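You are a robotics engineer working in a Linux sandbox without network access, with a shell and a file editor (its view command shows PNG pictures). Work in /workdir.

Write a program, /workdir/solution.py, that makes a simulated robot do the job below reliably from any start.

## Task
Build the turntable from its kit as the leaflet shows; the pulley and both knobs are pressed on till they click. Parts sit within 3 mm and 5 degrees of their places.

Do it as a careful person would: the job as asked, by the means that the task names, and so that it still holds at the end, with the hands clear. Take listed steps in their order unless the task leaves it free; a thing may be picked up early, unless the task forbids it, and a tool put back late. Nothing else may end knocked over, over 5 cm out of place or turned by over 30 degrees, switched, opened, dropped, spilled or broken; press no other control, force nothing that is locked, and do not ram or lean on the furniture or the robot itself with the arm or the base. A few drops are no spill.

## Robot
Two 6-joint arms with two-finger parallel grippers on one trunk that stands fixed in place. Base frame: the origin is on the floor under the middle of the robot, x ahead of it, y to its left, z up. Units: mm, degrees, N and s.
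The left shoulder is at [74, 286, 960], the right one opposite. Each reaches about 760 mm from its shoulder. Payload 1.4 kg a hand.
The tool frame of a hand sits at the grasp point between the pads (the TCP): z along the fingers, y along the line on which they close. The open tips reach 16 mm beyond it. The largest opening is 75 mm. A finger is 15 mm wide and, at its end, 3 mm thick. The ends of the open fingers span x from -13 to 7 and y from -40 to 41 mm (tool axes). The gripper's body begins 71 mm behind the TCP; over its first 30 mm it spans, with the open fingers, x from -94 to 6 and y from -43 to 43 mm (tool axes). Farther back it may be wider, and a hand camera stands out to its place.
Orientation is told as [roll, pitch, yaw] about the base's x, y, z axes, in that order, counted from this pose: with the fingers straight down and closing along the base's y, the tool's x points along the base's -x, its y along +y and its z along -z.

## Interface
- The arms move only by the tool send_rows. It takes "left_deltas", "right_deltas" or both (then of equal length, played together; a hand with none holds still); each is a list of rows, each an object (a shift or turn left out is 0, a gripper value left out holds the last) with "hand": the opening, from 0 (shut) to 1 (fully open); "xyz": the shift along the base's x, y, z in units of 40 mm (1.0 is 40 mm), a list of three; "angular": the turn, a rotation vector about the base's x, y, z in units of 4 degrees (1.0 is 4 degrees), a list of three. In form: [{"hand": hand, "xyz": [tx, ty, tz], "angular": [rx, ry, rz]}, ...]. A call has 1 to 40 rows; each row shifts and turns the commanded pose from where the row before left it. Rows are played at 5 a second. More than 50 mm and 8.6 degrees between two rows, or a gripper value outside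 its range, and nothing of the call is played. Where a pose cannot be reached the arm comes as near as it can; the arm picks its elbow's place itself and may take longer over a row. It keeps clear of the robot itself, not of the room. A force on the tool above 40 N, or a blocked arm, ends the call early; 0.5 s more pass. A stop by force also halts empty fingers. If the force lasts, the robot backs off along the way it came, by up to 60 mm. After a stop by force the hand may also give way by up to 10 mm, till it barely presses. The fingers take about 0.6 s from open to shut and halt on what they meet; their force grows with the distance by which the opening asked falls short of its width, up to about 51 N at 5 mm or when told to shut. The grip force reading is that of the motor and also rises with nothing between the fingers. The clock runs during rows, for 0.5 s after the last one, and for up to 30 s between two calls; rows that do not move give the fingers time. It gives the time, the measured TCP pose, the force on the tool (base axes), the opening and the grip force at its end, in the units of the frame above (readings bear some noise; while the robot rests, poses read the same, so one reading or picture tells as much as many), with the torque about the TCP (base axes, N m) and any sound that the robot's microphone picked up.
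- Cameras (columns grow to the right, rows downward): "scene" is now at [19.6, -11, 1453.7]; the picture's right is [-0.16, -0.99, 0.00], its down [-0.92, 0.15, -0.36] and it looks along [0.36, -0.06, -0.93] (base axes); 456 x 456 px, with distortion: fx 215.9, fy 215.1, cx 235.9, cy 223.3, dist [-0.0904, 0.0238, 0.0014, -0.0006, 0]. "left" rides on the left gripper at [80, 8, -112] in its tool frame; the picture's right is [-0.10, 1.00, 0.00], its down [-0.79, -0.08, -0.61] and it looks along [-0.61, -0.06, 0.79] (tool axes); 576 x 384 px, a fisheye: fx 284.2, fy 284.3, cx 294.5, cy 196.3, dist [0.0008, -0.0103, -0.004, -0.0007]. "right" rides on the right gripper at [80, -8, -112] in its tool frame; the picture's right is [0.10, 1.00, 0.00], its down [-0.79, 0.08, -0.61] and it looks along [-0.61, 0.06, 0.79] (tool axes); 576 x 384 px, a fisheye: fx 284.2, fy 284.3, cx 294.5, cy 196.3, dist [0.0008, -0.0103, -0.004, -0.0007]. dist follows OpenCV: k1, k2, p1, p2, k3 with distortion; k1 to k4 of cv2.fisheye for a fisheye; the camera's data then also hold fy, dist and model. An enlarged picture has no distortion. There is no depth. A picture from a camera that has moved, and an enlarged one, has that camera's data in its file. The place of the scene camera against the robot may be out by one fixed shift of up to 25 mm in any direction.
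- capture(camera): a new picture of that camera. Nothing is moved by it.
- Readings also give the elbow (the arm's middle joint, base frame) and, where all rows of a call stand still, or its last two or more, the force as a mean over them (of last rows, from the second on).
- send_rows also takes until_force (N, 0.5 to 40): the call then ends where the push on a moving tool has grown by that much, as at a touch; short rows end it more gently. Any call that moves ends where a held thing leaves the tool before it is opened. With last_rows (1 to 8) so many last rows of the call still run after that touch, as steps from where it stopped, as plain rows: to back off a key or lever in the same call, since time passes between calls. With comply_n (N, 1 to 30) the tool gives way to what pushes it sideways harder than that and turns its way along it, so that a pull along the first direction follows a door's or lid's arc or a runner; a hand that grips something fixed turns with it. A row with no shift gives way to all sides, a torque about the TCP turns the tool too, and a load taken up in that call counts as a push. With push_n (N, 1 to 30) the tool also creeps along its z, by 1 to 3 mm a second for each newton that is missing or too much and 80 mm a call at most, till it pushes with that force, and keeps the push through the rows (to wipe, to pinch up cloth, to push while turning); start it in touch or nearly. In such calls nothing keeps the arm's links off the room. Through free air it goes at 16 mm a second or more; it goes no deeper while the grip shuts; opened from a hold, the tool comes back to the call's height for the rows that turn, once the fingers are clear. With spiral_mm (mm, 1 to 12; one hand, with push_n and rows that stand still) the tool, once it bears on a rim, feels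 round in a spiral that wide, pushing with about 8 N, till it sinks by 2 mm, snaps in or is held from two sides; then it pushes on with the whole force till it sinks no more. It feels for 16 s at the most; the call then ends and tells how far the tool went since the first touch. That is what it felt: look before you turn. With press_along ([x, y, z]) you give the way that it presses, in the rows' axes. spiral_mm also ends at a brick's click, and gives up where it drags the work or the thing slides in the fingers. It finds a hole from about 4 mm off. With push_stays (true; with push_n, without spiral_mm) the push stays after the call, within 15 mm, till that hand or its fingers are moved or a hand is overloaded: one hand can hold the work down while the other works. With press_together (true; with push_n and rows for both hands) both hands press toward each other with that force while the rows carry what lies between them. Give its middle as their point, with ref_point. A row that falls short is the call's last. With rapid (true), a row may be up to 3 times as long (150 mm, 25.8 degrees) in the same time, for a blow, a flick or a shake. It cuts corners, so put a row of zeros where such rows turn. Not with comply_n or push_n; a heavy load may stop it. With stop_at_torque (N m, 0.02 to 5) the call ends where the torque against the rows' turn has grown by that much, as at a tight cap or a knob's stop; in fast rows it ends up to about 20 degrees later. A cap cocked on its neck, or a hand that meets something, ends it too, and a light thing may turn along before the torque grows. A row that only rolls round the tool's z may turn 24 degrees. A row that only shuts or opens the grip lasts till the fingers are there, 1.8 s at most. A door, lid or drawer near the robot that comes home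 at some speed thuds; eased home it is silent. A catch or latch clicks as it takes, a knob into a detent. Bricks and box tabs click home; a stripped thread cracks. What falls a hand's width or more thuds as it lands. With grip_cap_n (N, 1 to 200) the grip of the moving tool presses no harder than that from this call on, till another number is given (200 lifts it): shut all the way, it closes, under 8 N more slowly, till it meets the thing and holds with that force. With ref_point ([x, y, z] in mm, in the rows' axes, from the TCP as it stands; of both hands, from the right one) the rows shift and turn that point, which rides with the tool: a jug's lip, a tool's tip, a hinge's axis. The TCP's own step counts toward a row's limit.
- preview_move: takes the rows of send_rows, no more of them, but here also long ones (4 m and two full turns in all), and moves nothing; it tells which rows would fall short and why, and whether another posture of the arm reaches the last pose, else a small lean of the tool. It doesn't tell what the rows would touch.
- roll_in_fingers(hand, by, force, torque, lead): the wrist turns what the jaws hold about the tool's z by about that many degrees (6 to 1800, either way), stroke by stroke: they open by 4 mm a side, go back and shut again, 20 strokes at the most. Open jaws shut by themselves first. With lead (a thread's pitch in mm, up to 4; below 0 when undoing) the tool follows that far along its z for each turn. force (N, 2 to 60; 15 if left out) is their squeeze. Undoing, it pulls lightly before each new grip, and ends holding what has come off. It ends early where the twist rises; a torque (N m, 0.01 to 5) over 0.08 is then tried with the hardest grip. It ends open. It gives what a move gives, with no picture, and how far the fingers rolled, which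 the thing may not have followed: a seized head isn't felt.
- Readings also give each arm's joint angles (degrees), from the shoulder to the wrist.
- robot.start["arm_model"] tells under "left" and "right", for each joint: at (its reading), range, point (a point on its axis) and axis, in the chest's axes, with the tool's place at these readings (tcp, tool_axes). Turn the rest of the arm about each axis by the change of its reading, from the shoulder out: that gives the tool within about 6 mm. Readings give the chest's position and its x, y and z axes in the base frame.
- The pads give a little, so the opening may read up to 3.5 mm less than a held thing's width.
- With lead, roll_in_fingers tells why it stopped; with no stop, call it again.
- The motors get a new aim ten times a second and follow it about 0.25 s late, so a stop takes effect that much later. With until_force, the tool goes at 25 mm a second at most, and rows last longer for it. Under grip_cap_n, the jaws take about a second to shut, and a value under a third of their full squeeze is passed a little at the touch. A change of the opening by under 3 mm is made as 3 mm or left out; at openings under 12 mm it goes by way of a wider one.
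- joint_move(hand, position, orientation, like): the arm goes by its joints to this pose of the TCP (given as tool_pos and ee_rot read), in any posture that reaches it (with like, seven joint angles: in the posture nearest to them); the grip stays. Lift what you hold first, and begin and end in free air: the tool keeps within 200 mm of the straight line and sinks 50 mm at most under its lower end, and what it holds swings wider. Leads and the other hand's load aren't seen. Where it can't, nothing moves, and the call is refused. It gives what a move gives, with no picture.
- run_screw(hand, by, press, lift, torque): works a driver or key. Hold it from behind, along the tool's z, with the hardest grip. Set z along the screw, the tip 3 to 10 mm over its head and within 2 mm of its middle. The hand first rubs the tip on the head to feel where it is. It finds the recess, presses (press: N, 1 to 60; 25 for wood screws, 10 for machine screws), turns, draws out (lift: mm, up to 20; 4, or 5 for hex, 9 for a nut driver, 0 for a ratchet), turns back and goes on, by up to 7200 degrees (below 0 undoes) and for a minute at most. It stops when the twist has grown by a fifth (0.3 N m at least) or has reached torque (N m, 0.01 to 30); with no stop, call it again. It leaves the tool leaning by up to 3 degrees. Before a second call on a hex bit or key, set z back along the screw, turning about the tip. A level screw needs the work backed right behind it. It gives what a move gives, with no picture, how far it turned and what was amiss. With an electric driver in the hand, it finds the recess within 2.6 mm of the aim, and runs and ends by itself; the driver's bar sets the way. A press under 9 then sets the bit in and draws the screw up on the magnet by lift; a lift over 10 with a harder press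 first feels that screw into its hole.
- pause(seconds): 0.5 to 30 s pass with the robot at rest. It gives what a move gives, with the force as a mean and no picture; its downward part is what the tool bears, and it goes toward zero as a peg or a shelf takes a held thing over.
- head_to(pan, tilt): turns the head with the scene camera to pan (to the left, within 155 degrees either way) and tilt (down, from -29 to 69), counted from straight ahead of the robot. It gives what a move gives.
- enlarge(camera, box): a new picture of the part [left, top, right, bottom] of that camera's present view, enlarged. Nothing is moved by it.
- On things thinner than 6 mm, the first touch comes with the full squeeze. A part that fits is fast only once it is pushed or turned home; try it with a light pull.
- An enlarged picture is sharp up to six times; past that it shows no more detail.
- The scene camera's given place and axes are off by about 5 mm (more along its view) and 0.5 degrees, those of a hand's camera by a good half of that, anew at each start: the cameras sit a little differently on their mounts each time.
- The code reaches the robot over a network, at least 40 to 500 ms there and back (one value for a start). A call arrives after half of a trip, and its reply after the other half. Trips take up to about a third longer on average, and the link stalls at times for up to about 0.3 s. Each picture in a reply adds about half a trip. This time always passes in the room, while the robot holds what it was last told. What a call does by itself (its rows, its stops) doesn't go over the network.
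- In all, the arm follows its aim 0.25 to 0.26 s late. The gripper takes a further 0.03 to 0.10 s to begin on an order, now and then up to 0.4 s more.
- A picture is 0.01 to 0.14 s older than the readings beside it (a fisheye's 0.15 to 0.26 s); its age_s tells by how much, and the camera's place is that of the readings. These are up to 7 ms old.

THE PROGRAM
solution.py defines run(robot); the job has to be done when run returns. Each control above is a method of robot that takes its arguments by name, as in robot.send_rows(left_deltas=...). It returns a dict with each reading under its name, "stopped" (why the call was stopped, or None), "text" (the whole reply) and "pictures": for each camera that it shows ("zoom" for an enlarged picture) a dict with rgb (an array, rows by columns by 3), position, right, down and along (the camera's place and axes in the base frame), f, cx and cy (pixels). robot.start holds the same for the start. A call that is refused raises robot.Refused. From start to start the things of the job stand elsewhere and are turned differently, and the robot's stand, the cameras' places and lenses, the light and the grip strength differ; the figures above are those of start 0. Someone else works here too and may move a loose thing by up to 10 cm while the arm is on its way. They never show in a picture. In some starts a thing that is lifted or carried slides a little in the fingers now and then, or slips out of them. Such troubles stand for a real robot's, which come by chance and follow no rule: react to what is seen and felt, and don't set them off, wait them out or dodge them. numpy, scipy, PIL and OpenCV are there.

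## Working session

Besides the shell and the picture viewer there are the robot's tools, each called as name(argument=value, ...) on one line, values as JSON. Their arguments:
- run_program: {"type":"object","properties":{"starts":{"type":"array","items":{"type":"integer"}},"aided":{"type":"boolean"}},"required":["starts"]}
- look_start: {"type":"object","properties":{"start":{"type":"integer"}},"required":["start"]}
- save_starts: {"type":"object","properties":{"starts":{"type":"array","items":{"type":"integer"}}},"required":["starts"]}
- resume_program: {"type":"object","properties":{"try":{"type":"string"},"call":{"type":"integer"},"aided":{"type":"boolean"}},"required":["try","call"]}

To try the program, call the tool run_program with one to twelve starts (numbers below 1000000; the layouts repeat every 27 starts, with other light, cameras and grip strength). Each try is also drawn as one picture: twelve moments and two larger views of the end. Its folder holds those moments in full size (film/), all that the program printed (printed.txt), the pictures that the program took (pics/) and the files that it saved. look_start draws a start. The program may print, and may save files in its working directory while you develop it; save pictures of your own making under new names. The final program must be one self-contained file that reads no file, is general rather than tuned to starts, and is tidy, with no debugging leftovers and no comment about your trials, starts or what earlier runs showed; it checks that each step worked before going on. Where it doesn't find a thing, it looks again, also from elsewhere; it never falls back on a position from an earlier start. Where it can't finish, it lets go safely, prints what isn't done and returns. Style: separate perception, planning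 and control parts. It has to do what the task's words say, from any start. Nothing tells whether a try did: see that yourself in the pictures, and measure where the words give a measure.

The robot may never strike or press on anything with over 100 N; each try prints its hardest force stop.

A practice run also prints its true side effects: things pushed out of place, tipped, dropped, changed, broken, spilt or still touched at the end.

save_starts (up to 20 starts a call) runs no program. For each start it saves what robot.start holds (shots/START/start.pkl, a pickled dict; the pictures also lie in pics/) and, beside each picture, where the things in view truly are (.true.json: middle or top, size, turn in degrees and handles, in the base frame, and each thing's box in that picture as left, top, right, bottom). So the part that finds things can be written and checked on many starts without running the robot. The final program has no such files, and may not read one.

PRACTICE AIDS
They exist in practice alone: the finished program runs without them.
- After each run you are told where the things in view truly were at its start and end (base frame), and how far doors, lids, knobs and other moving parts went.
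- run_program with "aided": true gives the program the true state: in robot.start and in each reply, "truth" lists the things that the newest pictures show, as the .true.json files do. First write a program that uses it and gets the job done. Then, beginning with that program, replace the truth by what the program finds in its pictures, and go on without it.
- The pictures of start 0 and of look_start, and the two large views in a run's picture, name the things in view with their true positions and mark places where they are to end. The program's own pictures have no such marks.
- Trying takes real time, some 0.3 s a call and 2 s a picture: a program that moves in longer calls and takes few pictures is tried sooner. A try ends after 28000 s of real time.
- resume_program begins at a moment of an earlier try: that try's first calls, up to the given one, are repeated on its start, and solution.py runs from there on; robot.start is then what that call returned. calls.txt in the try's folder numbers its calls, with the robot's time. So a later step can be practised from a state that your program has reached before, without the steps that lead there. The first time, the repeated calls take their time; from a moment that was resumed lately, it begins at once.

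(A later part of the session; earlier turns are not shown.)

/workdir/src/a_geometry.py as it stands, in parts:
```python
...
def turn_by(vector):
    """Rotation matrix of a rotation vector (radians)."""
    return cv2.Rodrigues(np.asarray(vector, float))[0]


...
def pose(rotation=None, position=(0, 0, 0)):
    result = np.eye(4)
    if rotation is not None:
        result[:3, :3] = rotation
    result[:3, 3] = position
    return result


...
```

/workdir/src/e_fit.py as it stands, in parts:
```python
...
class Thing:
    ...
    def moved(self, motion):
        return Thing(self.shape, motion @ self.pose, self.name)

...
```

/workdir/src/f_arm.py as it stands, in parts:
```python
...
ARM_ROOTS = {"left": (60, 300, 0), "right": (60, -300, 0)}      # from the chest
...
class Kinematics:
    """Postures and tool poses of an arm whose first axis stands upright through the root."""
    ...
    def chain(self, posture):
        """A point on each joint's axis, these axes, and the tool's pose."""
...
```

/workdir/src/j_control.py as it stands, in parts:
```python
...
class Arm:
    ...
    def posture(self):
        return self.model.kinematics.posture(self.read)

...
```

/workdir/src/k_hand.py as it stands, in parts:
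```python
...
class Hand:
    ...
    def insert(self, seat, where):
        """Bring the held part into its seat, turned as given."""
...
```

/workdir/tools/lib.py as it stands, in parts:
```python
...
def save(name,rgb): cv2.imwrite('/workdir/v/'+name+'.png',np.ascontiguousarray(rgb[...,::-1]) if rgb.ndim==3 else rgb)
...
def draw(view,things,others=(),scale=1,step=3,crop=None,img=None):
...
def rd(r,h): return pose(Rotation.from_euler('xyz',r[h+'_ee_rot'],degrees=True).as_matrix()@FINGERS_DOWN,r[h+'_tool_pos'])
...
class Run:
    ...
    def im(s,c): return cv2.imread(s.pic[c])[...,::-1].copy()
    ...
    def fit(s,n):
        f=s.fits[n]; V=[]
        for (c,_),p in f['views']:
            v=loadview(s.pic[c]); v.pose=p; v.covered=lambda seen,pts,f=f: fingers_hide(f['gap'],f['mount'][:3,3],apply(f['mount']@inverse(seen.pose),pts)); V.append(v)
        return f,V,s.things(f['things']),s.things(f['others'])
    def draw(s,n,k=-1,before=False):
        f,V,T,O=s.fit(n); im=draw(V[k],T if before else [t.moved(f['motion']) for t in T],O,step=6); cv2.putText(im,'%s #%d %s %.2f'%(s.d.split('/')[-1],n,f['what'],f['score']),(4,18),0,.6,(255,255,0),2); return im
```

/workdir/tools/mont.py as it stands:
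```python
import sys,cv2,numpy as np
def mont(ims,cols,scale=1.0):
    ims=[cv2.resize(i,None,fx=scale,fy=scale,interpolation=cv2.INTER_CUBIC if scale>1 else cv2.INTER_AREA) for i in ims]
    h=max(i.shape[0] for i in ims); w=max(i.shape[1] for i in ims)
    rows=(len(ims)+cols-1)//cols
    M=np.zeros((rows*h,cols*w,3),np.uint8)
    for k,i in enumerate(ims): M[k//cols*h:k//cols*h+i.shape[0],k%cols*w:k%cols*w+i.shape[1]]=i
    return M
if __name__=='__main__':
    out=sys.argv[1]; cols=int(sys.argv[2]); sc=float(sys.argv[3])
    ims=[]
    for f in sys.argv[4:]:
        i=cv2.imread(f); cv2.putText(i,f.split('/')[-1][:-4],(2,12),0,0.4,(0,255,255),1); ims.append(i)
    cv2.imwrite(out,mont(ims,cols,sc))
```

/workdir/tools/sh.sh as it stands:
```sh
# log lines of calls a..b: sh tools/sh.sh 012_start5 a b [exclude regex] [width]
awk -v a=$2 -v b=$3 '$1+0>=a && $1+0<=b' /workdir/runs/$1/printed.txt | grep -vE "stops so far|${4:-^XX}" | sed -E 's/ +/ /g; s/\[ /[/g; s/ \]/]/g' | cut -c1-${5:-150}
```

View /workdir/v/a.png

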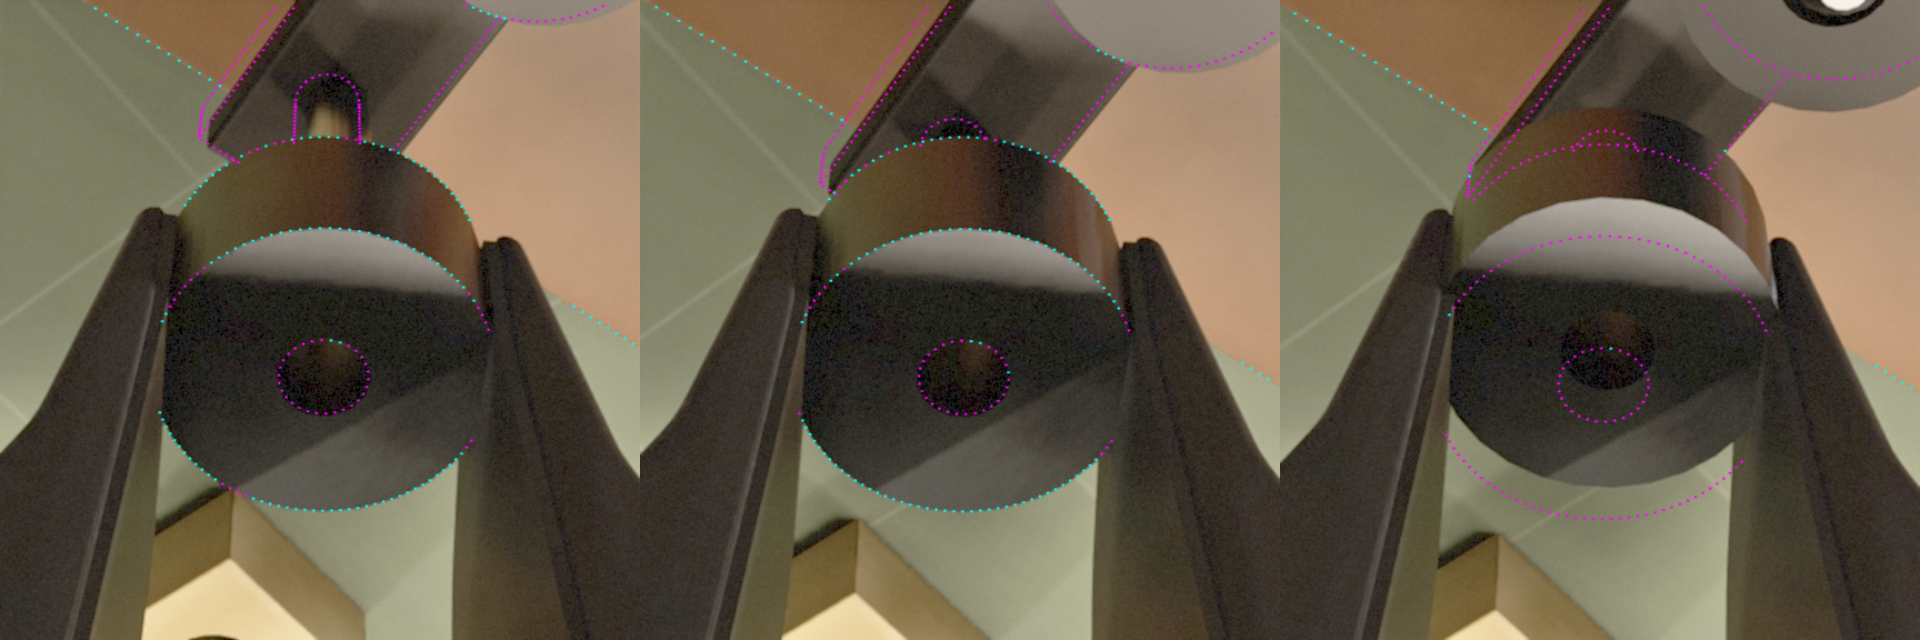

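```bash
cd /workdir && sh tools/sh.sh 012_start10 255 330 "first touch|loc |track" 150 | head -50; grep -l until_force runs/*/calls.txt
```

```text
 257 422 held #189 0.57,0.55/185 [10.3 0.1 17.5] ax[-49.7 -0.] at [46.1 -402.6 24.3] t1.6
 257 422 next [65.1 109.9 55.8] t0.0 lean 50 True 0.0s
 260 430 held #192 0.66,0.66/195 [11. 0. 16.4] ax[-50.6 0.2] at [61.5 105.4 74.8] t2.1
 261 430 seat #194 0.55/452 [64.9 110.2 55.8] [-0.2 0.3]
 264 433 held #196 0.67,0.67/195 [11. 0. 16.4] ax[-50.5 0.1] at [66.5 110.6 71.8] t0.5
 267 436 held #199 0.64,0.64/186 [11. -0. 16.4] ax[-50.5 0.1] at [65.6 111.4 71.6] t0.5
 270 439 held #202 0.67,0.67/194 [11.1 -0. 16.3] ax[-50.5 0.1] at [65.9 111.7 73.] t0.4
 273 441 held #205 0.64,0.64/193 [11. -0. 16.4] ax[-50.5 0.] at [65.6 111.3 71.9] t0.2
 276 444 held #208 0.68,0.68/195 [11.1 -0. 16.3] ax[-50.5 0.1] at [65.1 111.6 73.2] t0.2
 276 444 lined [0.2 1.3 2.7] [0.1 -0.2 -0.] 5
 279 448 held #211 0.65,0.64/170 [11. 0. 16.3] ax[-50.6 0.] at [67.9 112.7 68.7] t1.3
 279 448 lower to 6.7 at [3. 2.4 12.9] [0.8 -1.1 -0.3] F [0.5 -0.1 1.7] 
 282 450 held #214 0.66,0.66/170 [11.1 0. 16.3] ax[-50.6 0.1] at [68.1 112.8 68.7] t1.3
 282 450 lower to 4.7 at [3.2 2.5 12.9] [0.7 -1. -0.3] F [-0.9 -0.7 2.8] 
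 284 457 SPIRAL
 286 457 held #217 0.53,0.53,0.41,0.53,0.33,0.35/104 [11.6 -0.2 15.5] ax[-51.1 0.4] at [72.1 118.2 57.5] t3.6
 289 461 held #224 0.48,0.42,0.38,0.47,0.30,0.39/123 [11.3 0. 16.] ax[-50.9 0.6] at [68.9 116. 56.6] t2.0
 289 461 lower to -3.0 at [4. 5.7 0.8] [1.4 -1.5 -0.1] F [1.5 3.1 1.7] 
 301 481 press False F [3.6 1.5 7.2] over [14.6 8.9 21.6]
 304 485 held #231 0.51,0.48,0.56/92 [11.3 0.1 15.4] ax[-61.9 1.2] at [84.7 124. 55.3] t5.4
 305 485 seat #234 0.53/395 [65.5 109.9 55.8] [0.3 -0.]
 308 490 held #236 0.72,0.72/204 [11.7 0.2 14.7] ax[-62.1 0.] at [65.2 109.7 69.] t1.4
 311 492 held #239 0.73,0.73/216 [11.7 0.2 14.7] ax[-62.1 0.1] at [66. 109.3 71.5] t0.2
 311 492 lined [0.5 -0.6 1.] [0.2 0. 0.4] 2
 314 496 held #242 0.68,0.68/195 [11.9 0.1 14.5] ax[-62.1 0.4] at [65.8 111.4 68.5] t0.9
 314 496 lower to 6.7 at [0.4 1.5 12.7] [0.4 -0.8 0.3] F [-0.2 0.6 1.1] 
 317 499 held #245 0.66,0.66/197 [11.9 0.1 14.5] ax[-62.1 0.5] at [68.7 112.3 68.] t1.3
 317 499 lower to 4.7 at [3.2 2.4 12.2] [0.6 -1.1 -0.3] F [-1.2 -2. 2.2] 
 318 518 SPIRAL
 320 518 held #248 0.59,0.52/103 [11.9 0.1 14.1] ax[-59.3 0.6] at [72.4 116.9 55.8] t4.9
 323 522 held #251 0.53,0.46,0.47,0.62/115 [11.9 0.2 13.2] ax[-55.2 -1.] at [68.6 114.6 56.5] t6.6
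 323 522 lower to -3.0 at [3.2 4.7 0.7] [5.4 -3.8 0.1] F [1.3 0.2 7.] 
```

```bash
cd /workdir && sh tools/sh.sh 012_start10 236 283 "first touch|held" 150 | head -40; cat > /tmp/v.py <<'E'
import sys; sys.path.insert(0,'/workdir/tools')
from lib import *
r=Run('012_start10')
g=lambda i:(255*(i/255.)**0.7).astype(np.uint8)
def dr(n,extra=False):
    f,V,T,O=r.fit(n); T=[t.moved(f['motion']) for t in T]
    return draw(V[-1],T+[o for o in O if o.name in('motor','plinth')],[],step=8,img=g(V[-1].rgb))
ims=[r.im(275),dr(192),dr(208),dr(211)]
save('a',mont([cv2.resize(i,(int(i.shape[1]*560/i.shape[0]),560)) for i in ims],2))
for c in range(258,284):
    n,k,rp=r.log[c]
    if n=='send_rows':
        s='left' if 'left_deltas' in k else 'right'
        rows=k[s+'_deltas']; print(c,s,np.sum([x.get('xyz',[0,0,0]) for x in rows],0)*40,np.sum([x.get('angular',[0,0,0]) for x in rows],0)*4,rp[s+'_tool_pos'],rp[s+'_ee_rot'],rp[s+'_joint angles'])
E
python3 /tmp/v.py
```

```text
 236 392 lower to 1.8 at [0.6 1.2 5.3] [0.6 -0.6 0.1] F [-1.5 -0.7 0.1] 
 238 394 loc #172 0.65/970 [-35. 32.8 83.] d [-0.4 0.3 -0.] 0.1 F [-0.5 -2.3 0.2] gap 5.7
 239 394 lower to -3.0 at [0.4 1.2 0.2] [1.2 -1. 0.1] F [-0.5 -2.3 0.2] 
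 243 401 loc #175 0.61/1036 [-35.5 32.1 123.8] d [0.5 -1.1 -1.1] 0.2 F [0.6 0.1 -1.1] gap 22.7
 244 401 check spindle True #176 0.83/195 [-0.4 1.1 -1.] 0.7
 244 401 leg pulley right [10. 0. 17.9] ax[-50. 0.] lean 40 cost 5.8 b 0 0.1s
 244 401 leg pulley right [10. 0. 17.9] ax[-50. 0.] lean 40 cost 5.8 b 0 0.1s
 246 409 loc #177 0.65/344 [42.3 -398.2 58.8] d [0.2 0.3 -1.3] 0.3 F [0.1 0.3 0.4] gap 43.7
 247 409 track True #180 0.86,0.86/193 [47.2 -403.4 0.] t0.0 free [47.6 -403.5 -0.2] t0.3
 247 409 inspect True #178 0.86,0.86,0.86,0.86/193 pulley [47.2 -403.4 0.] t0.0
 247 409 leg pulley right [10. 0. 17.9] ax[-50. 0.] lean 50 cost 6.6 b 0 0.2s
 249 413 loc #182 0.65/276 [41.2 -400.9 32.2] d [0.2 -1.4 -0.3] 0.2 F [0.6 -0.4 0.6] gap 43.7
 250 413 track True #183 0.73,0.65/270 [47.2 -403.3 0.4] t1.5 free [47.2 -403.3 0.4] t1.5
 252 416 loc #185 0.57/218 [40.7 -400.3 20.4] d [0.1 -0.2 0.1] 0.2 F [-0.2 0.2 1.3] gap 43.7
 253 416 track True #186 0.65,0.33/270 [47.9 -403.4 1.3] t1.8 free [47.9 -403.4 1.3] t1.8
 254 420 grip 14.7 58.8 [9.5 0. 17.6] ax[-49.7 -0.1]
 256 422 loc #188 0.60/295 [39.4 -400.2 43.3] d [0. 0.9 -0.8] 0.1 F [1.3 -0.7 -0.2] gap 14.7
 257 422 next [65.1 109.9 55.8] t0.0 lean 50 True 0.0s
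 259 430 loc #191 0.49/705 [56.7 103.8 93.9] d [-0. -1. -2.1] 0.6 F [2.4 2.7 -1.2] gap 14.7
 261 430 seat #194 0.55/452 [64.9 110.2 55.8] [-0.2 0.3]
 263 433 loc #195 0.61/567 [61. 108.4 90.7] d [0.3 -0.3 0.3] 0.1 F [1.7 1.9 -0.8] gap 14.7
 266 436 loc #198 0.59/572 [60.2 109.3 90.4] d [-0. -0.1 0.1] 0.1 F [2.3 1.1 0.1] gap 14.7
 269 439 loc #201 0.59/574 [60.6 109.7 91.9] d [-0.1 0.1 0.3] 0.1 F [1.4 0.9 0.2] gap 14.7
 272 441 loc #204 0.60/571 [60.3 109.4 90.8] d [0.2 0.1 0.2] 0.1 F [-2.4 -2.5 0.3] gap 14.7
 275 444 loc #207 0.59/560 [59.8 109.6 92.] d [0.6 0.2 1.9] 0.2 F [-2.7 -3.4 0.6] gap 14.7
 276 444 lined [0.2 1.3 2.7] [0.1 -0.2 -0.] 5
 278 448 loc #210 0.62/566 [62.2 110.5 87.5] d [-0.2 0.3 -0.8] 0.1 F [0.5 -0.1 1.7] gap 14.7
 279 448 lower to 6.7 at [3. 2.4 12.9] [0.8 -1.1 -0.3] F [0.5 -0.1 1.7] 
 281 450 loc #213 0.61/565 [62.5 110.6 87.4] d [-0.7 0.3 0.] 0.1 F [-0.9 -0.7 2.8] gap 14.7
 282 450 lower to 4.7 at [3.2 2.5 12.9] [0.7 -1. -0.3] F [-0.9 -0.7 2.8] 
258 right [ 16.53 513.63  59.21] [ 1.5   1.79 40.05] [540.2, 160.3, 862.3] [3.6, -49.5, 17.0] [47.3, 70.1, 0.0, 32.6, 30.6, 109.2, 20.3]
262 right [ 2.75  4.41 -4.12] [ 1.4  -1.52  0.15] [544.2, 165.1, 859.0] [5.5, -51.5, 15.5] [47.3, 69.3, 0.0, 36.3, 25.4, 109.2, 20.3]
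265 right [-0.73  0.1  -0.85] [-0.28  0.21  0.04] [543.4, 166.0, 858.6] [5.5, -51.5, 15.6] [47.4, 69.3, 0.0, 36.4, 25.3, 109.2, 20.3]
268 right [-0.17 -0.33 -0.52] [-0.2   0.11  0.05] [543.9, 166.3, 859.8] [5.4, -51.4, 15.7] [47.4, 69.9, 0.0, 34.8, 26.4, 109.2, 20.3]
271 right [-0.32 -0.61 -1.2 ] [-0.1   0.03  0.05] [543.4, 165.8, 858.4] [4.9, -51.3, 16.1] [47.4, 69.9, 0.0, 35.1, 26.3, 109.3, 20.1]
274 right [-0.42 -0.48 -0.75] [-0.16  0.09  0.  ] [542.3, 165.9, 857.7] [4.8, -51.1, 16.2] [47.5, 69.9, 0.0, 35.2, 26.4, 109.3, 20.2]
277 right [ -0.46  -0.48 -10.22] [-0.08  0.17  0.03] [545.0, 166.5, 854.3] [5.4, -52.3, 15.5] [47.5, 69.4, 0.0, 37.8, 23.2, 109.7, 20.1]
280 right [ 0.22 -0.32 -0.96] [ 0.04 -0.17  0.01] [546.0, 166.3, 854.2] [5.4, -52.3, 15.4] [47.4, 69.4, 0.0, 37.7, 23.2, 109.7, 20.1]
283 right [0. 0. 0.] [0 0 0] [551.0, 170.4, 844.3] [7.3, -55.1, 13.4] [47.5, 69.2, 0.0, 42.4, 15.7, 110.6, 20.0]
```

View /workdir/v/a.png

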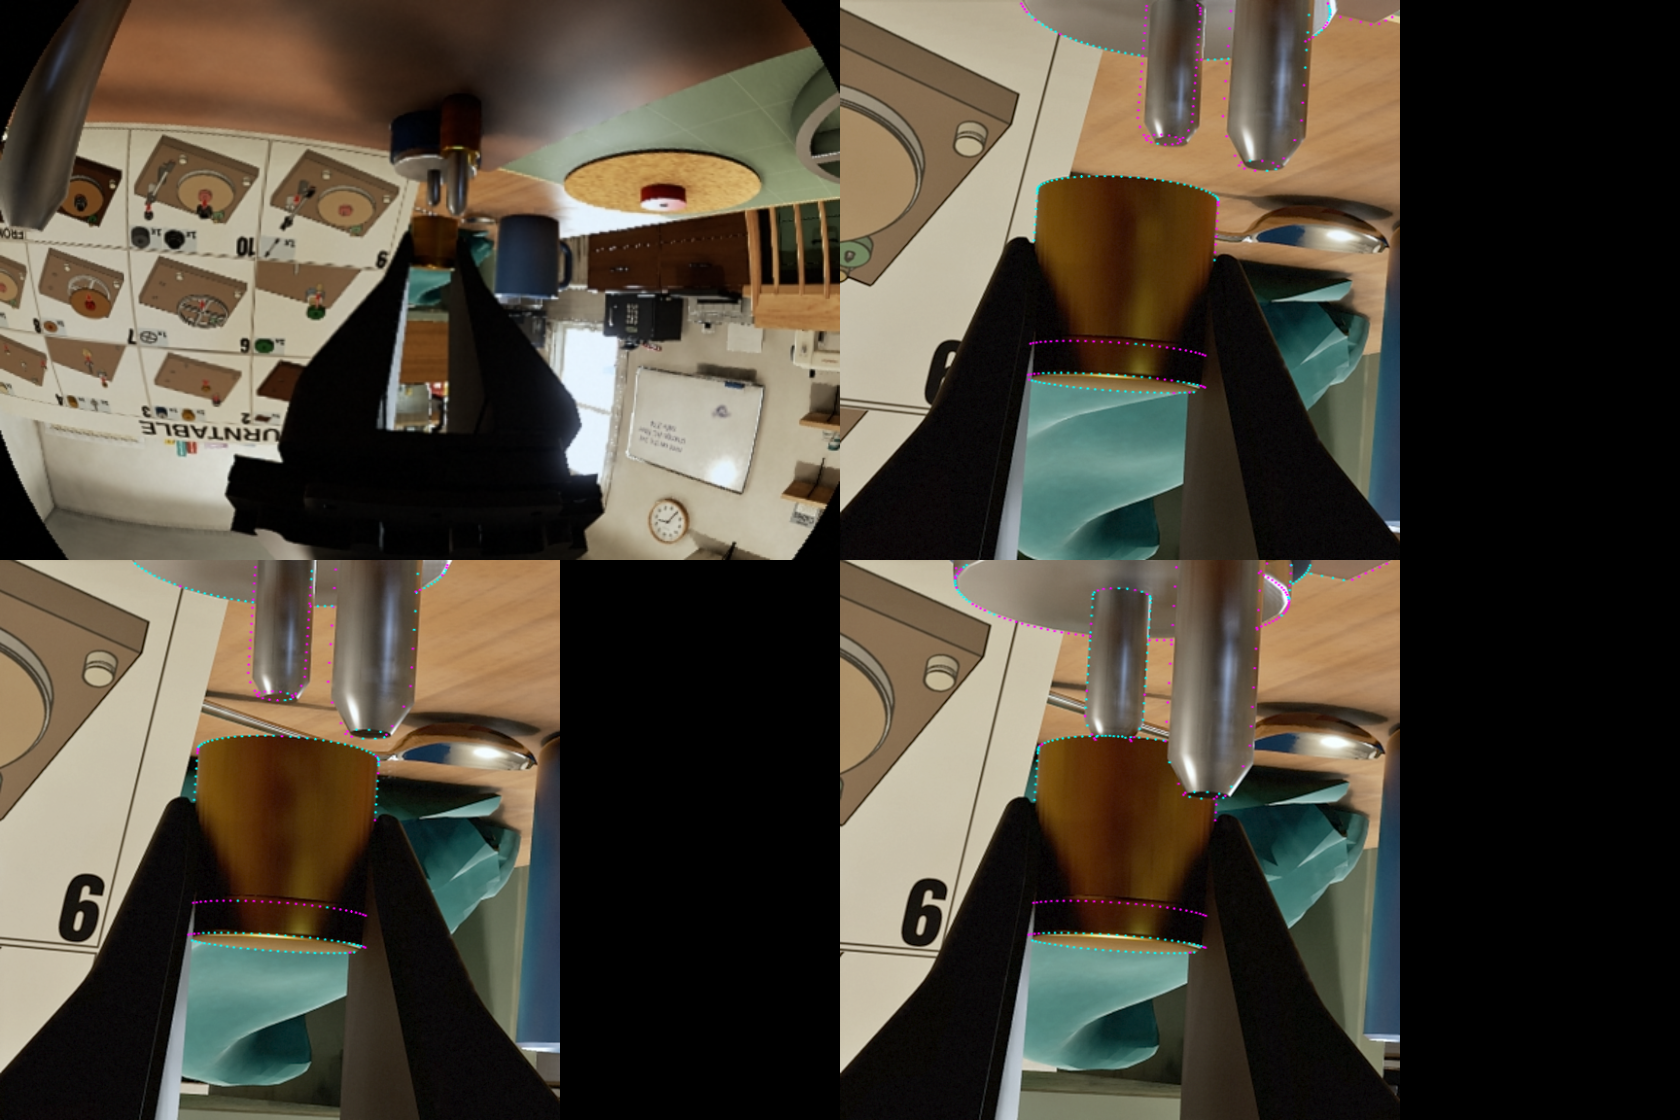

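```bash
cd /workdir && cat > /tmp/k.py <<'E'
import sys; sys.path.insert(0,'/workdir/tools')
from lib import *
for d in ['011_start23','012_start5','012_start10','012_start12']:
    r=Run(d)
    for s in ('left','right'):
        K=Kinematics(np.add(r.log[0][2]['chest position'],ARM_ROOTS[s]))
        cmd=rd(r.log[0][2],s); D=[];T=[]
        for c,(n,k,rp) in enumerate(r.log):
            if n=='send_rows' and s+'_deltas' in k:
                if 'spiral_mm' in k or any('out of reach' in a for a in rp): break
                for x in k[s+'_deltas']:
                    cmd=pose(turn_by(np.radians(4*np.array(x.get('angular',[0,0,0]))))@cmd[:3,:3],cmd[:3,3]+40*np.array(x.get('xyz',[0,0,0])))
                R=rd(rp,s)
                if rp['stopped']: cmd=R; continue
                q=K.posture(R); P,A,_=K.chain(q)
                J=np.hstack([np.cross(A,R[:3,3]-P)/1000,A]).T
                W=np.r_[rp[s+'_wrist_force'],rp[s+'_wrist_torque']]
                T.append(-J.T@W); D.append(K.posture(cmd)-q)
        D=np.array(D);T=np.array(T)
        if len(D)<20: continue
        k=[np.polyfit(np.radians(D[:,j]),T[:,j],1)[0] for j in range(6)]
        ki=[1/np.polyfit(T[:,j],np.radians(D[:,j]),1)[0] for j in range(6)]
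        print(d,s,len(D),'k',np.round(k),np.round(ki),'corr',np.round([np.corrcoef(D[:,j],T[:,j])[0,1] for j in range(6)],2),'sdD',D.std(0).round(2),'sdT',T.std(0).round(2))
        big=np.argsort(-np.abs(T[:,1]))[:4]
        for b in big: print('     ',D[b].round(1),T[b].round(2))
E
python3 /tmp/k.py
```

```text
Traceback (most recent call last):
  File "/tmp/k.py", line 6, in <module>
    K=Kinematics(np.add(r.log[0][2]['chest position'],ARM_ROOTS[s]))
                        ^^^^^
AttributeError: 'Run' object has no attribute 'log'
```

```bash
cd /workdir && ls runs/011_start23 runs/012_start5| head -30; sed -i "s/'011_start23',/'012_start13',/" /tmp/k.py; python3 /tmp/k.py
```

```text
runs/011_start23:
calls.txt
film
film.png
pics
printed.txt
solution.py

runs/012_start5:
calls.txt
film
film.png
log.pkl
pics
printed.txt
solution.py
012_start13 left 21 k [-19. 100. -36.  33.   5.   9.] [-1285.   271.  -206.   115.   142.    89.] corr [-0.12  0.61 -0.42  0.53  0.19  0.33] sdD [0.07 0.2  0.32 0.3  0.19 0.13] sdT [0.2  0.58 0.48 0.32 0.09 0.06]
      [ 0.   0.2  0.5 -0.9 -0.  -0.1] [-0.38  1.51  0.21 -0.71 -0.07 -0.12]
      [ 0.1 -0.5  0.8 -0.3 -0.2 -0.2] [-0.21 -1.05 -1.24 -0.83 -0.2  -0.2 ]
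      [ 0.1 -0.2  0.   0.  -0.2 -0.1] [-0.37 -0.92 -0.48  0.02 -0.23 -0.02]
      [ 0.1 -0.   0.2 -0.3 -0.2  0.1] [-0.12 -0.89 -0.63 -0.18 -0.13 -0.05]
012_start5 left 20 k [-26.  -5.  -0. -11.  18.   0.] [    -314.     -444. -1848215.     -155.       47.      454.] corr [-0.29 -0.1  -0.   -0.27  0.63  0.02] sdD [0.14 0.27 0.28 0.3  0.18 0.3 ] sdT [0.22 0.22 0.32 0.22 0.09 0.04]
      [-0.1 -0.   0.1 -0.2  0.1 -0.5] [ 0.02 -0.44 -0.33 -0.03 -0.06 -0.01]
      [-0.2  0.2 -0.2 -0.2 -0.  -0.4] [-0.77  0.42  0.65  0.46 -0.18  0.07]
      [ 0.  -0.7  1.  -0.7 -0.   0.1] [-0.05  0.4   0.75  0.53 -0.01  0.03]
      [-0.1 -0.2  0.7 -0.3  0.2  0.1] [-0.19 -0.32 -0.47 -0.38  0.09  0.12]
012_start5 right 83 k [-2. 16.  3. -7.  1.  4.] [-6171.   625.  1205.  -355.   780.    50.] corr [-0.02  0.16  0.05 -0.14  0.04  0.27] sdD [0.12 0.29 0.46 0.41 0.15 0.21] sdT [0.22 0.5  0.46 0.36 0.07 0.05]
      [-0.1  0.4 -0.3 -0.6  0.  -0. ] [-0.29  3.37  1.52 -0.08  0.04  0.06]
      [-0.   0.  -0.2  0.1  0.1  0.2] [-0.39  1.09  0.89  0.36 -0.09  0.04]
      [-0.   0.5 -0.8 -0.   0.1  0.1] [0.18 0.98 0.61 0.17 0.1  0.02]
      [-0.1 -0.1 -0.3 -0.2 -0.1  0.2] [-0.23 -0.91 -0.48 -0.05 -0.02  0.01]
012_start10 left 77 k [14. 92.  2. 10.  3. -0.] [1072.  446. 3146.  166.  399. -316.] corr [ 0.11  0.45  0.03  0.24  0.09 -0.04] sdD [0.12 0.35 0.58 0.49 0.15 0.15] sdT [0.25 1.23 0.83 0.35 0.09 0.03]
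      [-0.2  0.6  0.6 -0.9 -0.1  0.1] [-0.73  5.49  3.27  0.52 -0.11  0.01]
      [-0.2  0.4  0.7 -0.9 -0.   0.1] [-0.41  4.6   2.51  0.16 -0.08 -0.  ]
      [-0.2  0.5  0.7 -0.1  0.   0.1] [ 0.06  3.88  2.58 -0.01  0.06  0.01]
      [-0.2  0.8  0.3  1.  -0.   0.2] [-0.14  3.72  2.48  0.03 -0.06  0.  ]
012_start10 right 47 k [ 5. 15. -3.  6.  2. -2.] [2581.  480. -456.  237.  363.  -50.] corr [ 0.04  0.18 -0.08  0.16  0.07 -0.22] sdD [0.11 0.39 0.81 0.56 0.19 0.19] sdT [0.22 0.58 0.52 0.37 0.09 0.04]
      [ 0.1  0.1 -0.1 -0.2  0.   0. ] [ 0.01  2.05  1.43  0.52  0.   -0.02]
      [-0.   0.7 -0.6  0.9  0.4 -0.3] [-0.06  1.64  0.85  0.16  0.1   0.02]
      [ 0.2  0.6 -1.3  0.5 -0.3 -0. ] [-0.11 -1.18 -1.21 -0.81 -0.05 -0.  ]
      [-0.1  1.3 -2.1  2.   0.4 -0.2] [0.3  1.09 0.7  0.27 0.12 0.01]
012_start12 right 113 k [45. 71.  3.  4. 13.  4.] [ 742.  422. 1011.  186.   33.   53.] corr [0.25 0.41 0.05 0.15 0.62 0.29] sdD [0.12 0.67 1.17 0.75 0.38 0.24] sdT [0.39 2.01 1.06 0.35 0.14 0.06]
      [-0.   1.4  0.2 -1.4 -0.1 -0.3] [ 0.79  9.68  4.44  0.03 -0.14 -0.04]
      [-0.   1.2  0.3 -1.3  0.  -0.2] [ 0.76  8.81  4.34  0.37 -0.03 -0.05]
      [-0.   0.9  0.3 -1.3  0.2 -0. ] [ 0.56  7.29  3.33  0.23  0.09 -0.  ]
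      [ 0.   1.1  0.  -0.8  0.1 -0.3] [ 0.36  5.84  2.28 -0.42 -0.07 -0.06]
```

```bash
cd /workdir && cat > /tmp/k.py <<'E'
import sys; sys.path.insert(0,'/workdir/tools')
from lib import *
for d in ['012_start13','012_start5','012_start10','012_start12']:
    r=Run(d)
    for s in ('left','right'):
        K=Kinematics(np.add(r.log[0][2]['chest position'],ARM_ROOTS[s]))
        cmd=rd(r.log[0][2],s); ok=True
        for c,(n,k,rp) in enumerate(r.log):
            if n=='send_rows' and s+'_deltas' in k:
                if 'spiral_mm' in k or any('out of reach' in a for a in rp): ok=False
                for x in k[s+'_deltas']:
                    cmd=pose(turn_by(np.radians(4*np.array(x.get('angular',[0,0,0]))))@cmd[:3,:3],cmd[:3,3]+40*np.array(x.get('xyz',[0,0,0])))
                R=rd(rp,s)
                if rp['stopped']: cmd=R; continue
                if not ok and len(k[s+'_deltas'])>20 and not any('out of reach' in a for a in rp): ok=True; cmd=R
                q=K.posture(R); P,A,_=K.chain(q)
                J=np.hstack([np.cross(A,R[:3,3]-P)/1000,A]).T
                W=np.r_[rp[s+'_wrist_force'],rp[s+'_wrist_torque']]
                if ok and (W[2]>5.5 or (R-cmd)[2,3]>5): print(d[9:],s[0],c,'dx',(R-cmd)[:3,3].round(0),'F',W[:3].round(0),'dq',(K.posture(cmd)-q).round(1),'tau',(-J.T@W).round(1),'e%.0f'%q[2])
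E
python3 /tmp/k.py | sed -E 's/ +/ /g; s/\. / /g; s/\.\]/]/g'
```

```text
5 r 99 dx [-2 -1 2] F [-2 -1 7] dq [-0.1 0.4 -0.3 -0.6 0 -0 ] tau [-0.3 3.4 1.5 -0.1 0 0.1] e46
10 l 196 dx [-0 1 4] F [ 1 -1 7] dq [-0.1 0.7 -0.5 0 -0 -0.2] tau [ 0.2 3.4 2 0.3 0.1 -0 ] e48
10 l 492 dx [1 2 4] F [ 2 -0 7] dq [-0.2 1 -1 0.5 -0.1 0.2] tau [-0.2 3.6 2.3 0.6 -0 0 ] e44
10 l 495 dx [1 2 6] F [1 1 9] dq [-0.2 0.4 0.7 -0.9 -0 0.1] tau [-0.4 4.6 2.5 0.2 -0.1 -0 ] e44
10 l 496 dx [0 2 8] F [ 2 1 11] dq [-0.2 0.6 0.6 -0.9 -0.1 0.1] tau [-0.7 5.5 3.3 0.5 -0.1 0 ] e45
10 l 522 dx [ 5 -1 5] F [-1 0 13] dq [-0.2 0.5 0.7 -0.1 0 0.1] tau [ 0.1 3.9 2.6 -0 0.1 0 ] e117
10 l 525 dx [ 8 -2 6] F [-1 1 12] dq [-0.2 0.8 0.3 1 -0 0.2] tau [-0.1 3.7 2.5 0 -0.1 0 ] e118
10 l 689 dx [1 0 5] F [-2 -0 10] dq [-0.1 0.1 1 -1.3 0.5 -0.7] tau [0.4 4.3 2.2 0 0.1 0 ] e84
10 l 695 dx [ 0 -0 5] F [-4 -0 12] dq [-0.1 0.1 1.1 -1.5 0.5 -0.6] tau [ 0.6 5 2.3 -0.1 0.1 0 ] e86
10 l 735 dx [-1 0 3] F [ 0 -1 7] dq [ 0 -0.1 0.9 -1.3 0.1 -0.4] tau [0.3 3 1.8 0.2 0.1 0 ] e74
10 l 775 dx [1 1 3] F [-0 1 7] dq [-0.2 -0.1 0.8 -1.1 0.3 -0.6] tau [-0.2 2.8 1.7 0.1 -0 0 ] e91
10 r 277 dx [1 1 5] F [ 0 -0 2] dq [-0.1 1.3 -2.1 2 0.4 -0.2] tau [0.3 1.1 0.7 0.3 0.1 0 ] e38
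10 r 280 dx [2 1 6] F [-1 -1 3] dq [-0 0.7 -0.6 0.9 0.4 -0.3] tau [-0.1 1.6 0.8 0.2 0.1 0 ] e38
10 r 596 dx [-1 -2 6] F [-1 -3 4] dq [-0 0.7 -0.1 -0.9 0 0.3] tau [ 0.6 1.5 0.3 -0.6 0.1 0 ] e43
10 r 597 dx [-1 -2 8] F [-2 -3 8] dq [-0 1.1 -0.3 -0.9 0 0.3] tau [-0.3 3.8 1.5 -0.4 -0.2 -0.1] e44
10 r 598 dx [-2 -3 9] F [-0 -2 13] dq [-0.1 1.5 -0.7 -0.9 0.1 0.2] tau [ 0.3 6.8 3.6 0.4 0 -0 ] e44
10 r 651 dx [-1 -1 5] F [-4 -4 9] dq [-0.1 0.9 0.1 -1.1 0.2 0.1] tau [ 0.1 2.8 0.7 -0.2 0.1 0.1] e122
10 r 654 dx [-2 -1 6] F [-6 -7 16] dq [-0.1 1.3 -0.1 -1.2 0.1 0 ] tau [ 0.3 5.2 1.4 -0.3 0.1 0.1] e122
10 r 655 dx [-2 -1 8] F [-10 -8 21] dq [-0.1 1.7 -0.1 -1.6 0.2 0 ] tau [-0.4 6.7 1.7 -0.4 -0.2 -0.1] e123
12 l 572 dx [ 1 -0 6] F [-2 1 6] dq [ 0.1 0.6 -0 -0.1 -0.4 0.1] tau [ 0.2 3.6 1.9 0.4 0 -0 ] e35
12 l 575 dx [ 1 -1 9] F [-3 2 9] dq [ 0.1 0.7 0.3 -0.3 -0.5 0.1] tau [-0 5.4 2.7 0.3 -0 0 ] e35
12 r 71 dx [-1 -0 -0] F [2 1 6] dq [-0 -0.1 0.2 -0.5 0.1 -0.2] tau [ 0.3 3.2 2.1 0.7 -0.2 -0.1] e42
12 r 191 dx [-1 -0 4] F [ 1 -1 6] dq [ 0 0.8 -0.8 0.2 0 -0.3] tau [0.6 3.6 2.2 0.6 0.1 0.1] e50
12 r 194 dx [-1 -0 5] F [-1 -1 8] dq [-0 0.8 -0.5 -0.1 0.1 -0.2] tau [ 0.2 4.1 2.2 0.3 -0.1 0 ] e51
12 r 195 dx [-1 -0 8] F [-5 -3 8] dq [-0 0.9 -0 -0.6 0.1 -0.3] tau [ 0.3 3.6 1.1 -0.6 -0 -0 ] e51
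12 r 196 dx [-1 -0 9] F [-6 -3 12] dq [ 0 1.1 0 -0.8 0.1 -0.3] tau [ 0.4 5.8 2.3 -0.4 -0.1 -0.1] e52
12 r 197 dx [-1 0 12] F [-4 -3 17] dq [-0 1.2 0.3 -1.3 0 -0.2] tau [ 0.8 8.8 4.3 0.4 -0 -0.1] e52
12 r 198 dx [-2 0 13] F [-6 -4 19] dq [-0 1.4 0.2 -1.4 -0.1 -0.3] tau [ 0.8 9.7 4.4 0 -0.1 -0 ] e52
12 r 227 dx [1 1 5] F [ 0 -0 4] dq [-0.1 0.6 -0.2 0.1 0.4 -0.2] tau [0.3 2.7 1.7 0.6 0.1 0 ] e40
12 r 230 dx [-1 0 5] F [-4 -3 7] dq [-0.1 0.5 0.1 -0.6 0.3 -0.1] tau [-0.1 3.8 1.6 -0.1 -0 -0 ] e40
12 r 231 dx [-1 -0 7] F [-5 -4 9] dq [-0.1 0.8 0.1 -0.9 0.2 -0.1] tau [ 0.1 5 2.1 -0.1 0 -0 ] e41
12 r 232 dx [-1 -1 9] F [-6 -5 13] dq [-0 0.9 0.3 -1.3 0.2 -0 ] tau [ 0.6 7.3 3.3 0.2 0.1 -0 ] e41
12 r 267 dx [-1 0 4] F [1 2 6] dq [-0.1 0.4 0.2 -0.6 -0.1 -0.2] tau [-0.2 3.1 1.9 0.3 -0.2 -0 ] e53
12 r 270 dx [-1 0 6] F [2 2 9] dq [-0.1 0.3 0.8 -1.2 -0.1 -0.1] tau [-0 4.4 2.7 0.3 -0.1 -0 ] e54
12 r 271 dx [-1 -0 8] F [ 1 0 11] dq [-0 0.5 0.9 -1.6 -0.1 -0.2] tau [ 0.3 5.1 2.7 -0.1 -0 -0 ] e54
12 r 272 dx [-1 -0 10] F [-1 -1 13] dq [-0 0.5 1.3 -1.9 -0.1 -0.1] tau [ 0.1 5.7 2.6 -0.6 -0.1 0 ] e54
12 r 304 dx [-2 -0 12] F [-2 -3 7] dq [ 0.3 2 -2.4 0.6 -2 0.9] tau [ 1.3 3.7 1.7 -0.1 -0.7 0.1] e29
12 r 307 dx [-2 -0 16] F [-4 -6 10] dq [ 0.4 1.3 -0.3 -0.9 -2.3 1 ] tau [ 2.2 4.9 2.1 -0.3 -0.8 0.3] e30
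12 r 476 dx [2 0 7] F [-1 2 9] dq [-0.2 -0.6 2.3 -1.2 1.1 0.5] tau [-1.3 4.9 2.7 0.5 0.3 0 ] e31
12 r 896 dx [0 1 3] F [-4 -3 10] dq [-0.3 0.3 0.4 -0.8 0.4 -0.1] tau [ 0.4 2.8 0.8 -0.3 0.2 0 ] e130
12 r 940 dx [-1 -0 5] F [-1 0 10] dq [ 0.1 0.7 0.1 -0.8 -0.5 0.3] tau [-0.3 3.6 1.7 -0.6 0.2 -0.1] e83
12 r 1006 dx [ 0 -1 3] F [ 2 -1 8] dq [ 0 0.7 -0.4 0.2 0.3 -0.2] tau [ 0.8 2.8 2.1 0.2 0.1 -0 ] e90
12 r 1009 dx [-1 -1 5] F [ 2 -2 9] dq [-0 1.1 -0.4 -0.3 0.5 -0.3] tau [ 1 3.1 2.2 0 0.1 -0 ] e89
12 r 1012 dx [-2 -3 11] F [ 2 -5 24] dq [ 0.1 1.8 0.1 -1.5 0.6 -0.2] tau [ 2.1 8.7 5.5 -0.4 -0 0.1] e90
12 r 1015 dx [-1 -3 13] F [ 2 -7 27] dq [ 0.2 1.7 0.5 -1.9 0.6 0.4] tau [ 2.6 9.6 5.6 -0.8 0 0.2] e89
```

```bash
cd /workdir
sh tools/sh.sh 012_start10 508 540 "first touch|track" 150 | head -30; python3 - <<'E'
import sys; sys.path.insert(0,'/workdir/tools')
from lib import *
r=Run('012_start13')
for c in (77,78,79,80):
    n,k,rp=r.log[c]
    if n=='send_rows': print(c,len(list(k.values())[0]),rp['clock'],[l for l in rp['text'].split('\n') if 'reach' in l or 'row' in l or 'stop' in l])
E
```

```text
 509 860 loc #413 0.61/509 [-154. -178.1 26.2] d [-0.4 0.2 -0.1] 0.2 F [1.2 -1.3 -0.6] gap 45.8
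 511 863 grip 22.9 58.9 [2.9 0.1 20.6] ax[-10.2 -0.3]
 513 866 loc #415 0.60/624 [-153.9 -178.4 49.3] d [-0.5 0.3 -0.6] 0.3 F [-1. -0.8 -0.3] gap 22.9
 514 866 held #416 0.28,0.33,0.59/236 [-2.2 -0. 24.9] ax[-16.6 0.2] at [-147.8 -180.8 25.1] t6.6
 514 866 next [-111.7 128.2 41.7] t0.0 lean 17 True 0.0s
 516 872 loc #419 0.46/1400 [-118.9 130.4 88.5] d [-0.2 -1.4 1.8] 0.2 F [1.1 -0.4 -0.8] gap 22.9
 517 872 held #420 0.66,0.66/238 [-2.4 -0. 25.4] ax[-16.3 -0.] at [-110.1 127.3 64.8] t0.3
 518 872 seat #422 0.72/142 [-111.1 128.1 41.7] [0.6 -0.1]
 520 876 loc #423 0.45/1316 [-120.2 131.5 79.9] d [0.3 0.2 0.2] 0.1 F [-2. 0.7 4.] gap 22.9
 521 876 held #424 0.67,0.67/239 [-2.4 -0. 25.4] ax[-16.4 0.1] at [-111.4 128.3 56.2] t0.2
 521 876 lined [-0.2 0.2 1.7] [-0.1 0.2 0.1] 1
 523 879 loc #426 0.45/1301 [-113.6 129.1 76.3] d [1. -0.2 1.] 0.3 F [-0.8 0.1 12.7] gap 23.1
 524 879 held #427 0.07,0.14,0.30,0.09,0.37,0.10/246 [-2.4 -0. 25.4] ax[-16.4 0.1] at [-104.2 125.6 52.9] t1.4
 524 879 lower to 4.8 at [6.9 -2.5 11.2] [-0.7 -1.2 0.1] F [-0.8 0.1 12.7] 
 526 882 loc #433 0.45/1289 [-111.8 128.4 74.3] d [0.1 0.2 -0.2] 0.1 F [-0.6 0.6 12.1] gap 23.1
 527 882 held #434 0.07,0.09,0.17,0.08,0.29,0.10/275 [-2.4 -0. 25.4] ax[-16.4 0.1] at [-102.1 124.8 51.] t2.3
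 527 882 lower to 2.8 at [9.1 -3.3 9.3] [-1. -2. 0.1] F [-0.6 0.6 12.1] 
 528 901 SPIRAL
 529 901 loc #440 0.46/1315 [-111.4 128.8 73.8] d [-0.6 -1.7 -0.3] 0.3 F [-0.1 0.4 9.2] gap 23.1
 530 901 held #441 0.06,0.07,0.15,0.13,0.36,0.16/286 [-2.4 -0. 25.4] ax[-16.4 0.1] at [-101.8 124.6 50.6] t2.8
 532 905 loc #447 0.47/1313 [-115.6 131.7 79.2] d [-0.4 0.2 -0.3] 0.3 F [0.6 -0.7 0.5] gap 23.1
 533 905 held #448 0.06,0.10,0.16,0.12,0.35,0.11/272 [-2.4 -0. 25.4] ax[-16.4 0.1] at [-106.5 127.8 55.8] t1.6
 534 905 loc #454 0.46/1325 [-115.6 131.7 79.3] d [0. 0. 0.] 0.0 F [0.6 -0.7 0.5] gap 23.1
 535 905 held #455 0.08,0.09,0.18,0.11,0.37,0.23/272 [-2.4 -0. 25.4] ax[-16.4 0.1] at [-106.5 127.8 55.8] t1.5
 535 905 SETBACK the knob can't be made out in the fingers
 536 911 next [-41.4 409. 0.] t0.0 lean 16 False 4.0s
 538 920 loc #461 0.52/309 [-50.1 405.7 37.3] d [-0.3 -0.7 -0.2] 0.1 F [0. -1.1 0.8] gap 23.1
 539 920 held #462 0.06,0.12,0.14,0.11,0.32,0.14/248 [-2.4 -0. 25.4] ax[-16.4 0.1] at [-41.4 409.1 13.6] t0.4
77 36 154.6 []
78 40 158.6 ['right hand out of reach, approached as far as the arm can: row 15 (row 15: joint 4 at its end (1 is at the shoulder); short by 5.0 mm and 4.0 degrees)']
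79 17 159.7 ['right hand out of reach, approached as far as the arm can: row 1 (row 1: joint 4 at its end (1 is at the shoulder); short by 9.0 mm and 0.0 degrees)']
80 17 160.8 ['right hand out of reach, approached as far as the arm can: row 1 (row 1: joint 4 at its end (1 is at the shoulder); short by 10.0 mm and 0.0 degrees)']
```

```bash
cd /workdir && cat > /tmp/v.py <<'E'
import sys; sys.path.insert(0,'/workdir/tools')
from lib import *
r=Run('012_start10')
ims=[r.draw(n) for n in (414,416,418,424,427,431)]
save('a',mont([cv2.resize(i,(int(i.shape[1]*420/i.shape[0]),420)) for i in ims],3))
E
python3 /tmp/v.py
```

```text
(no output)
```

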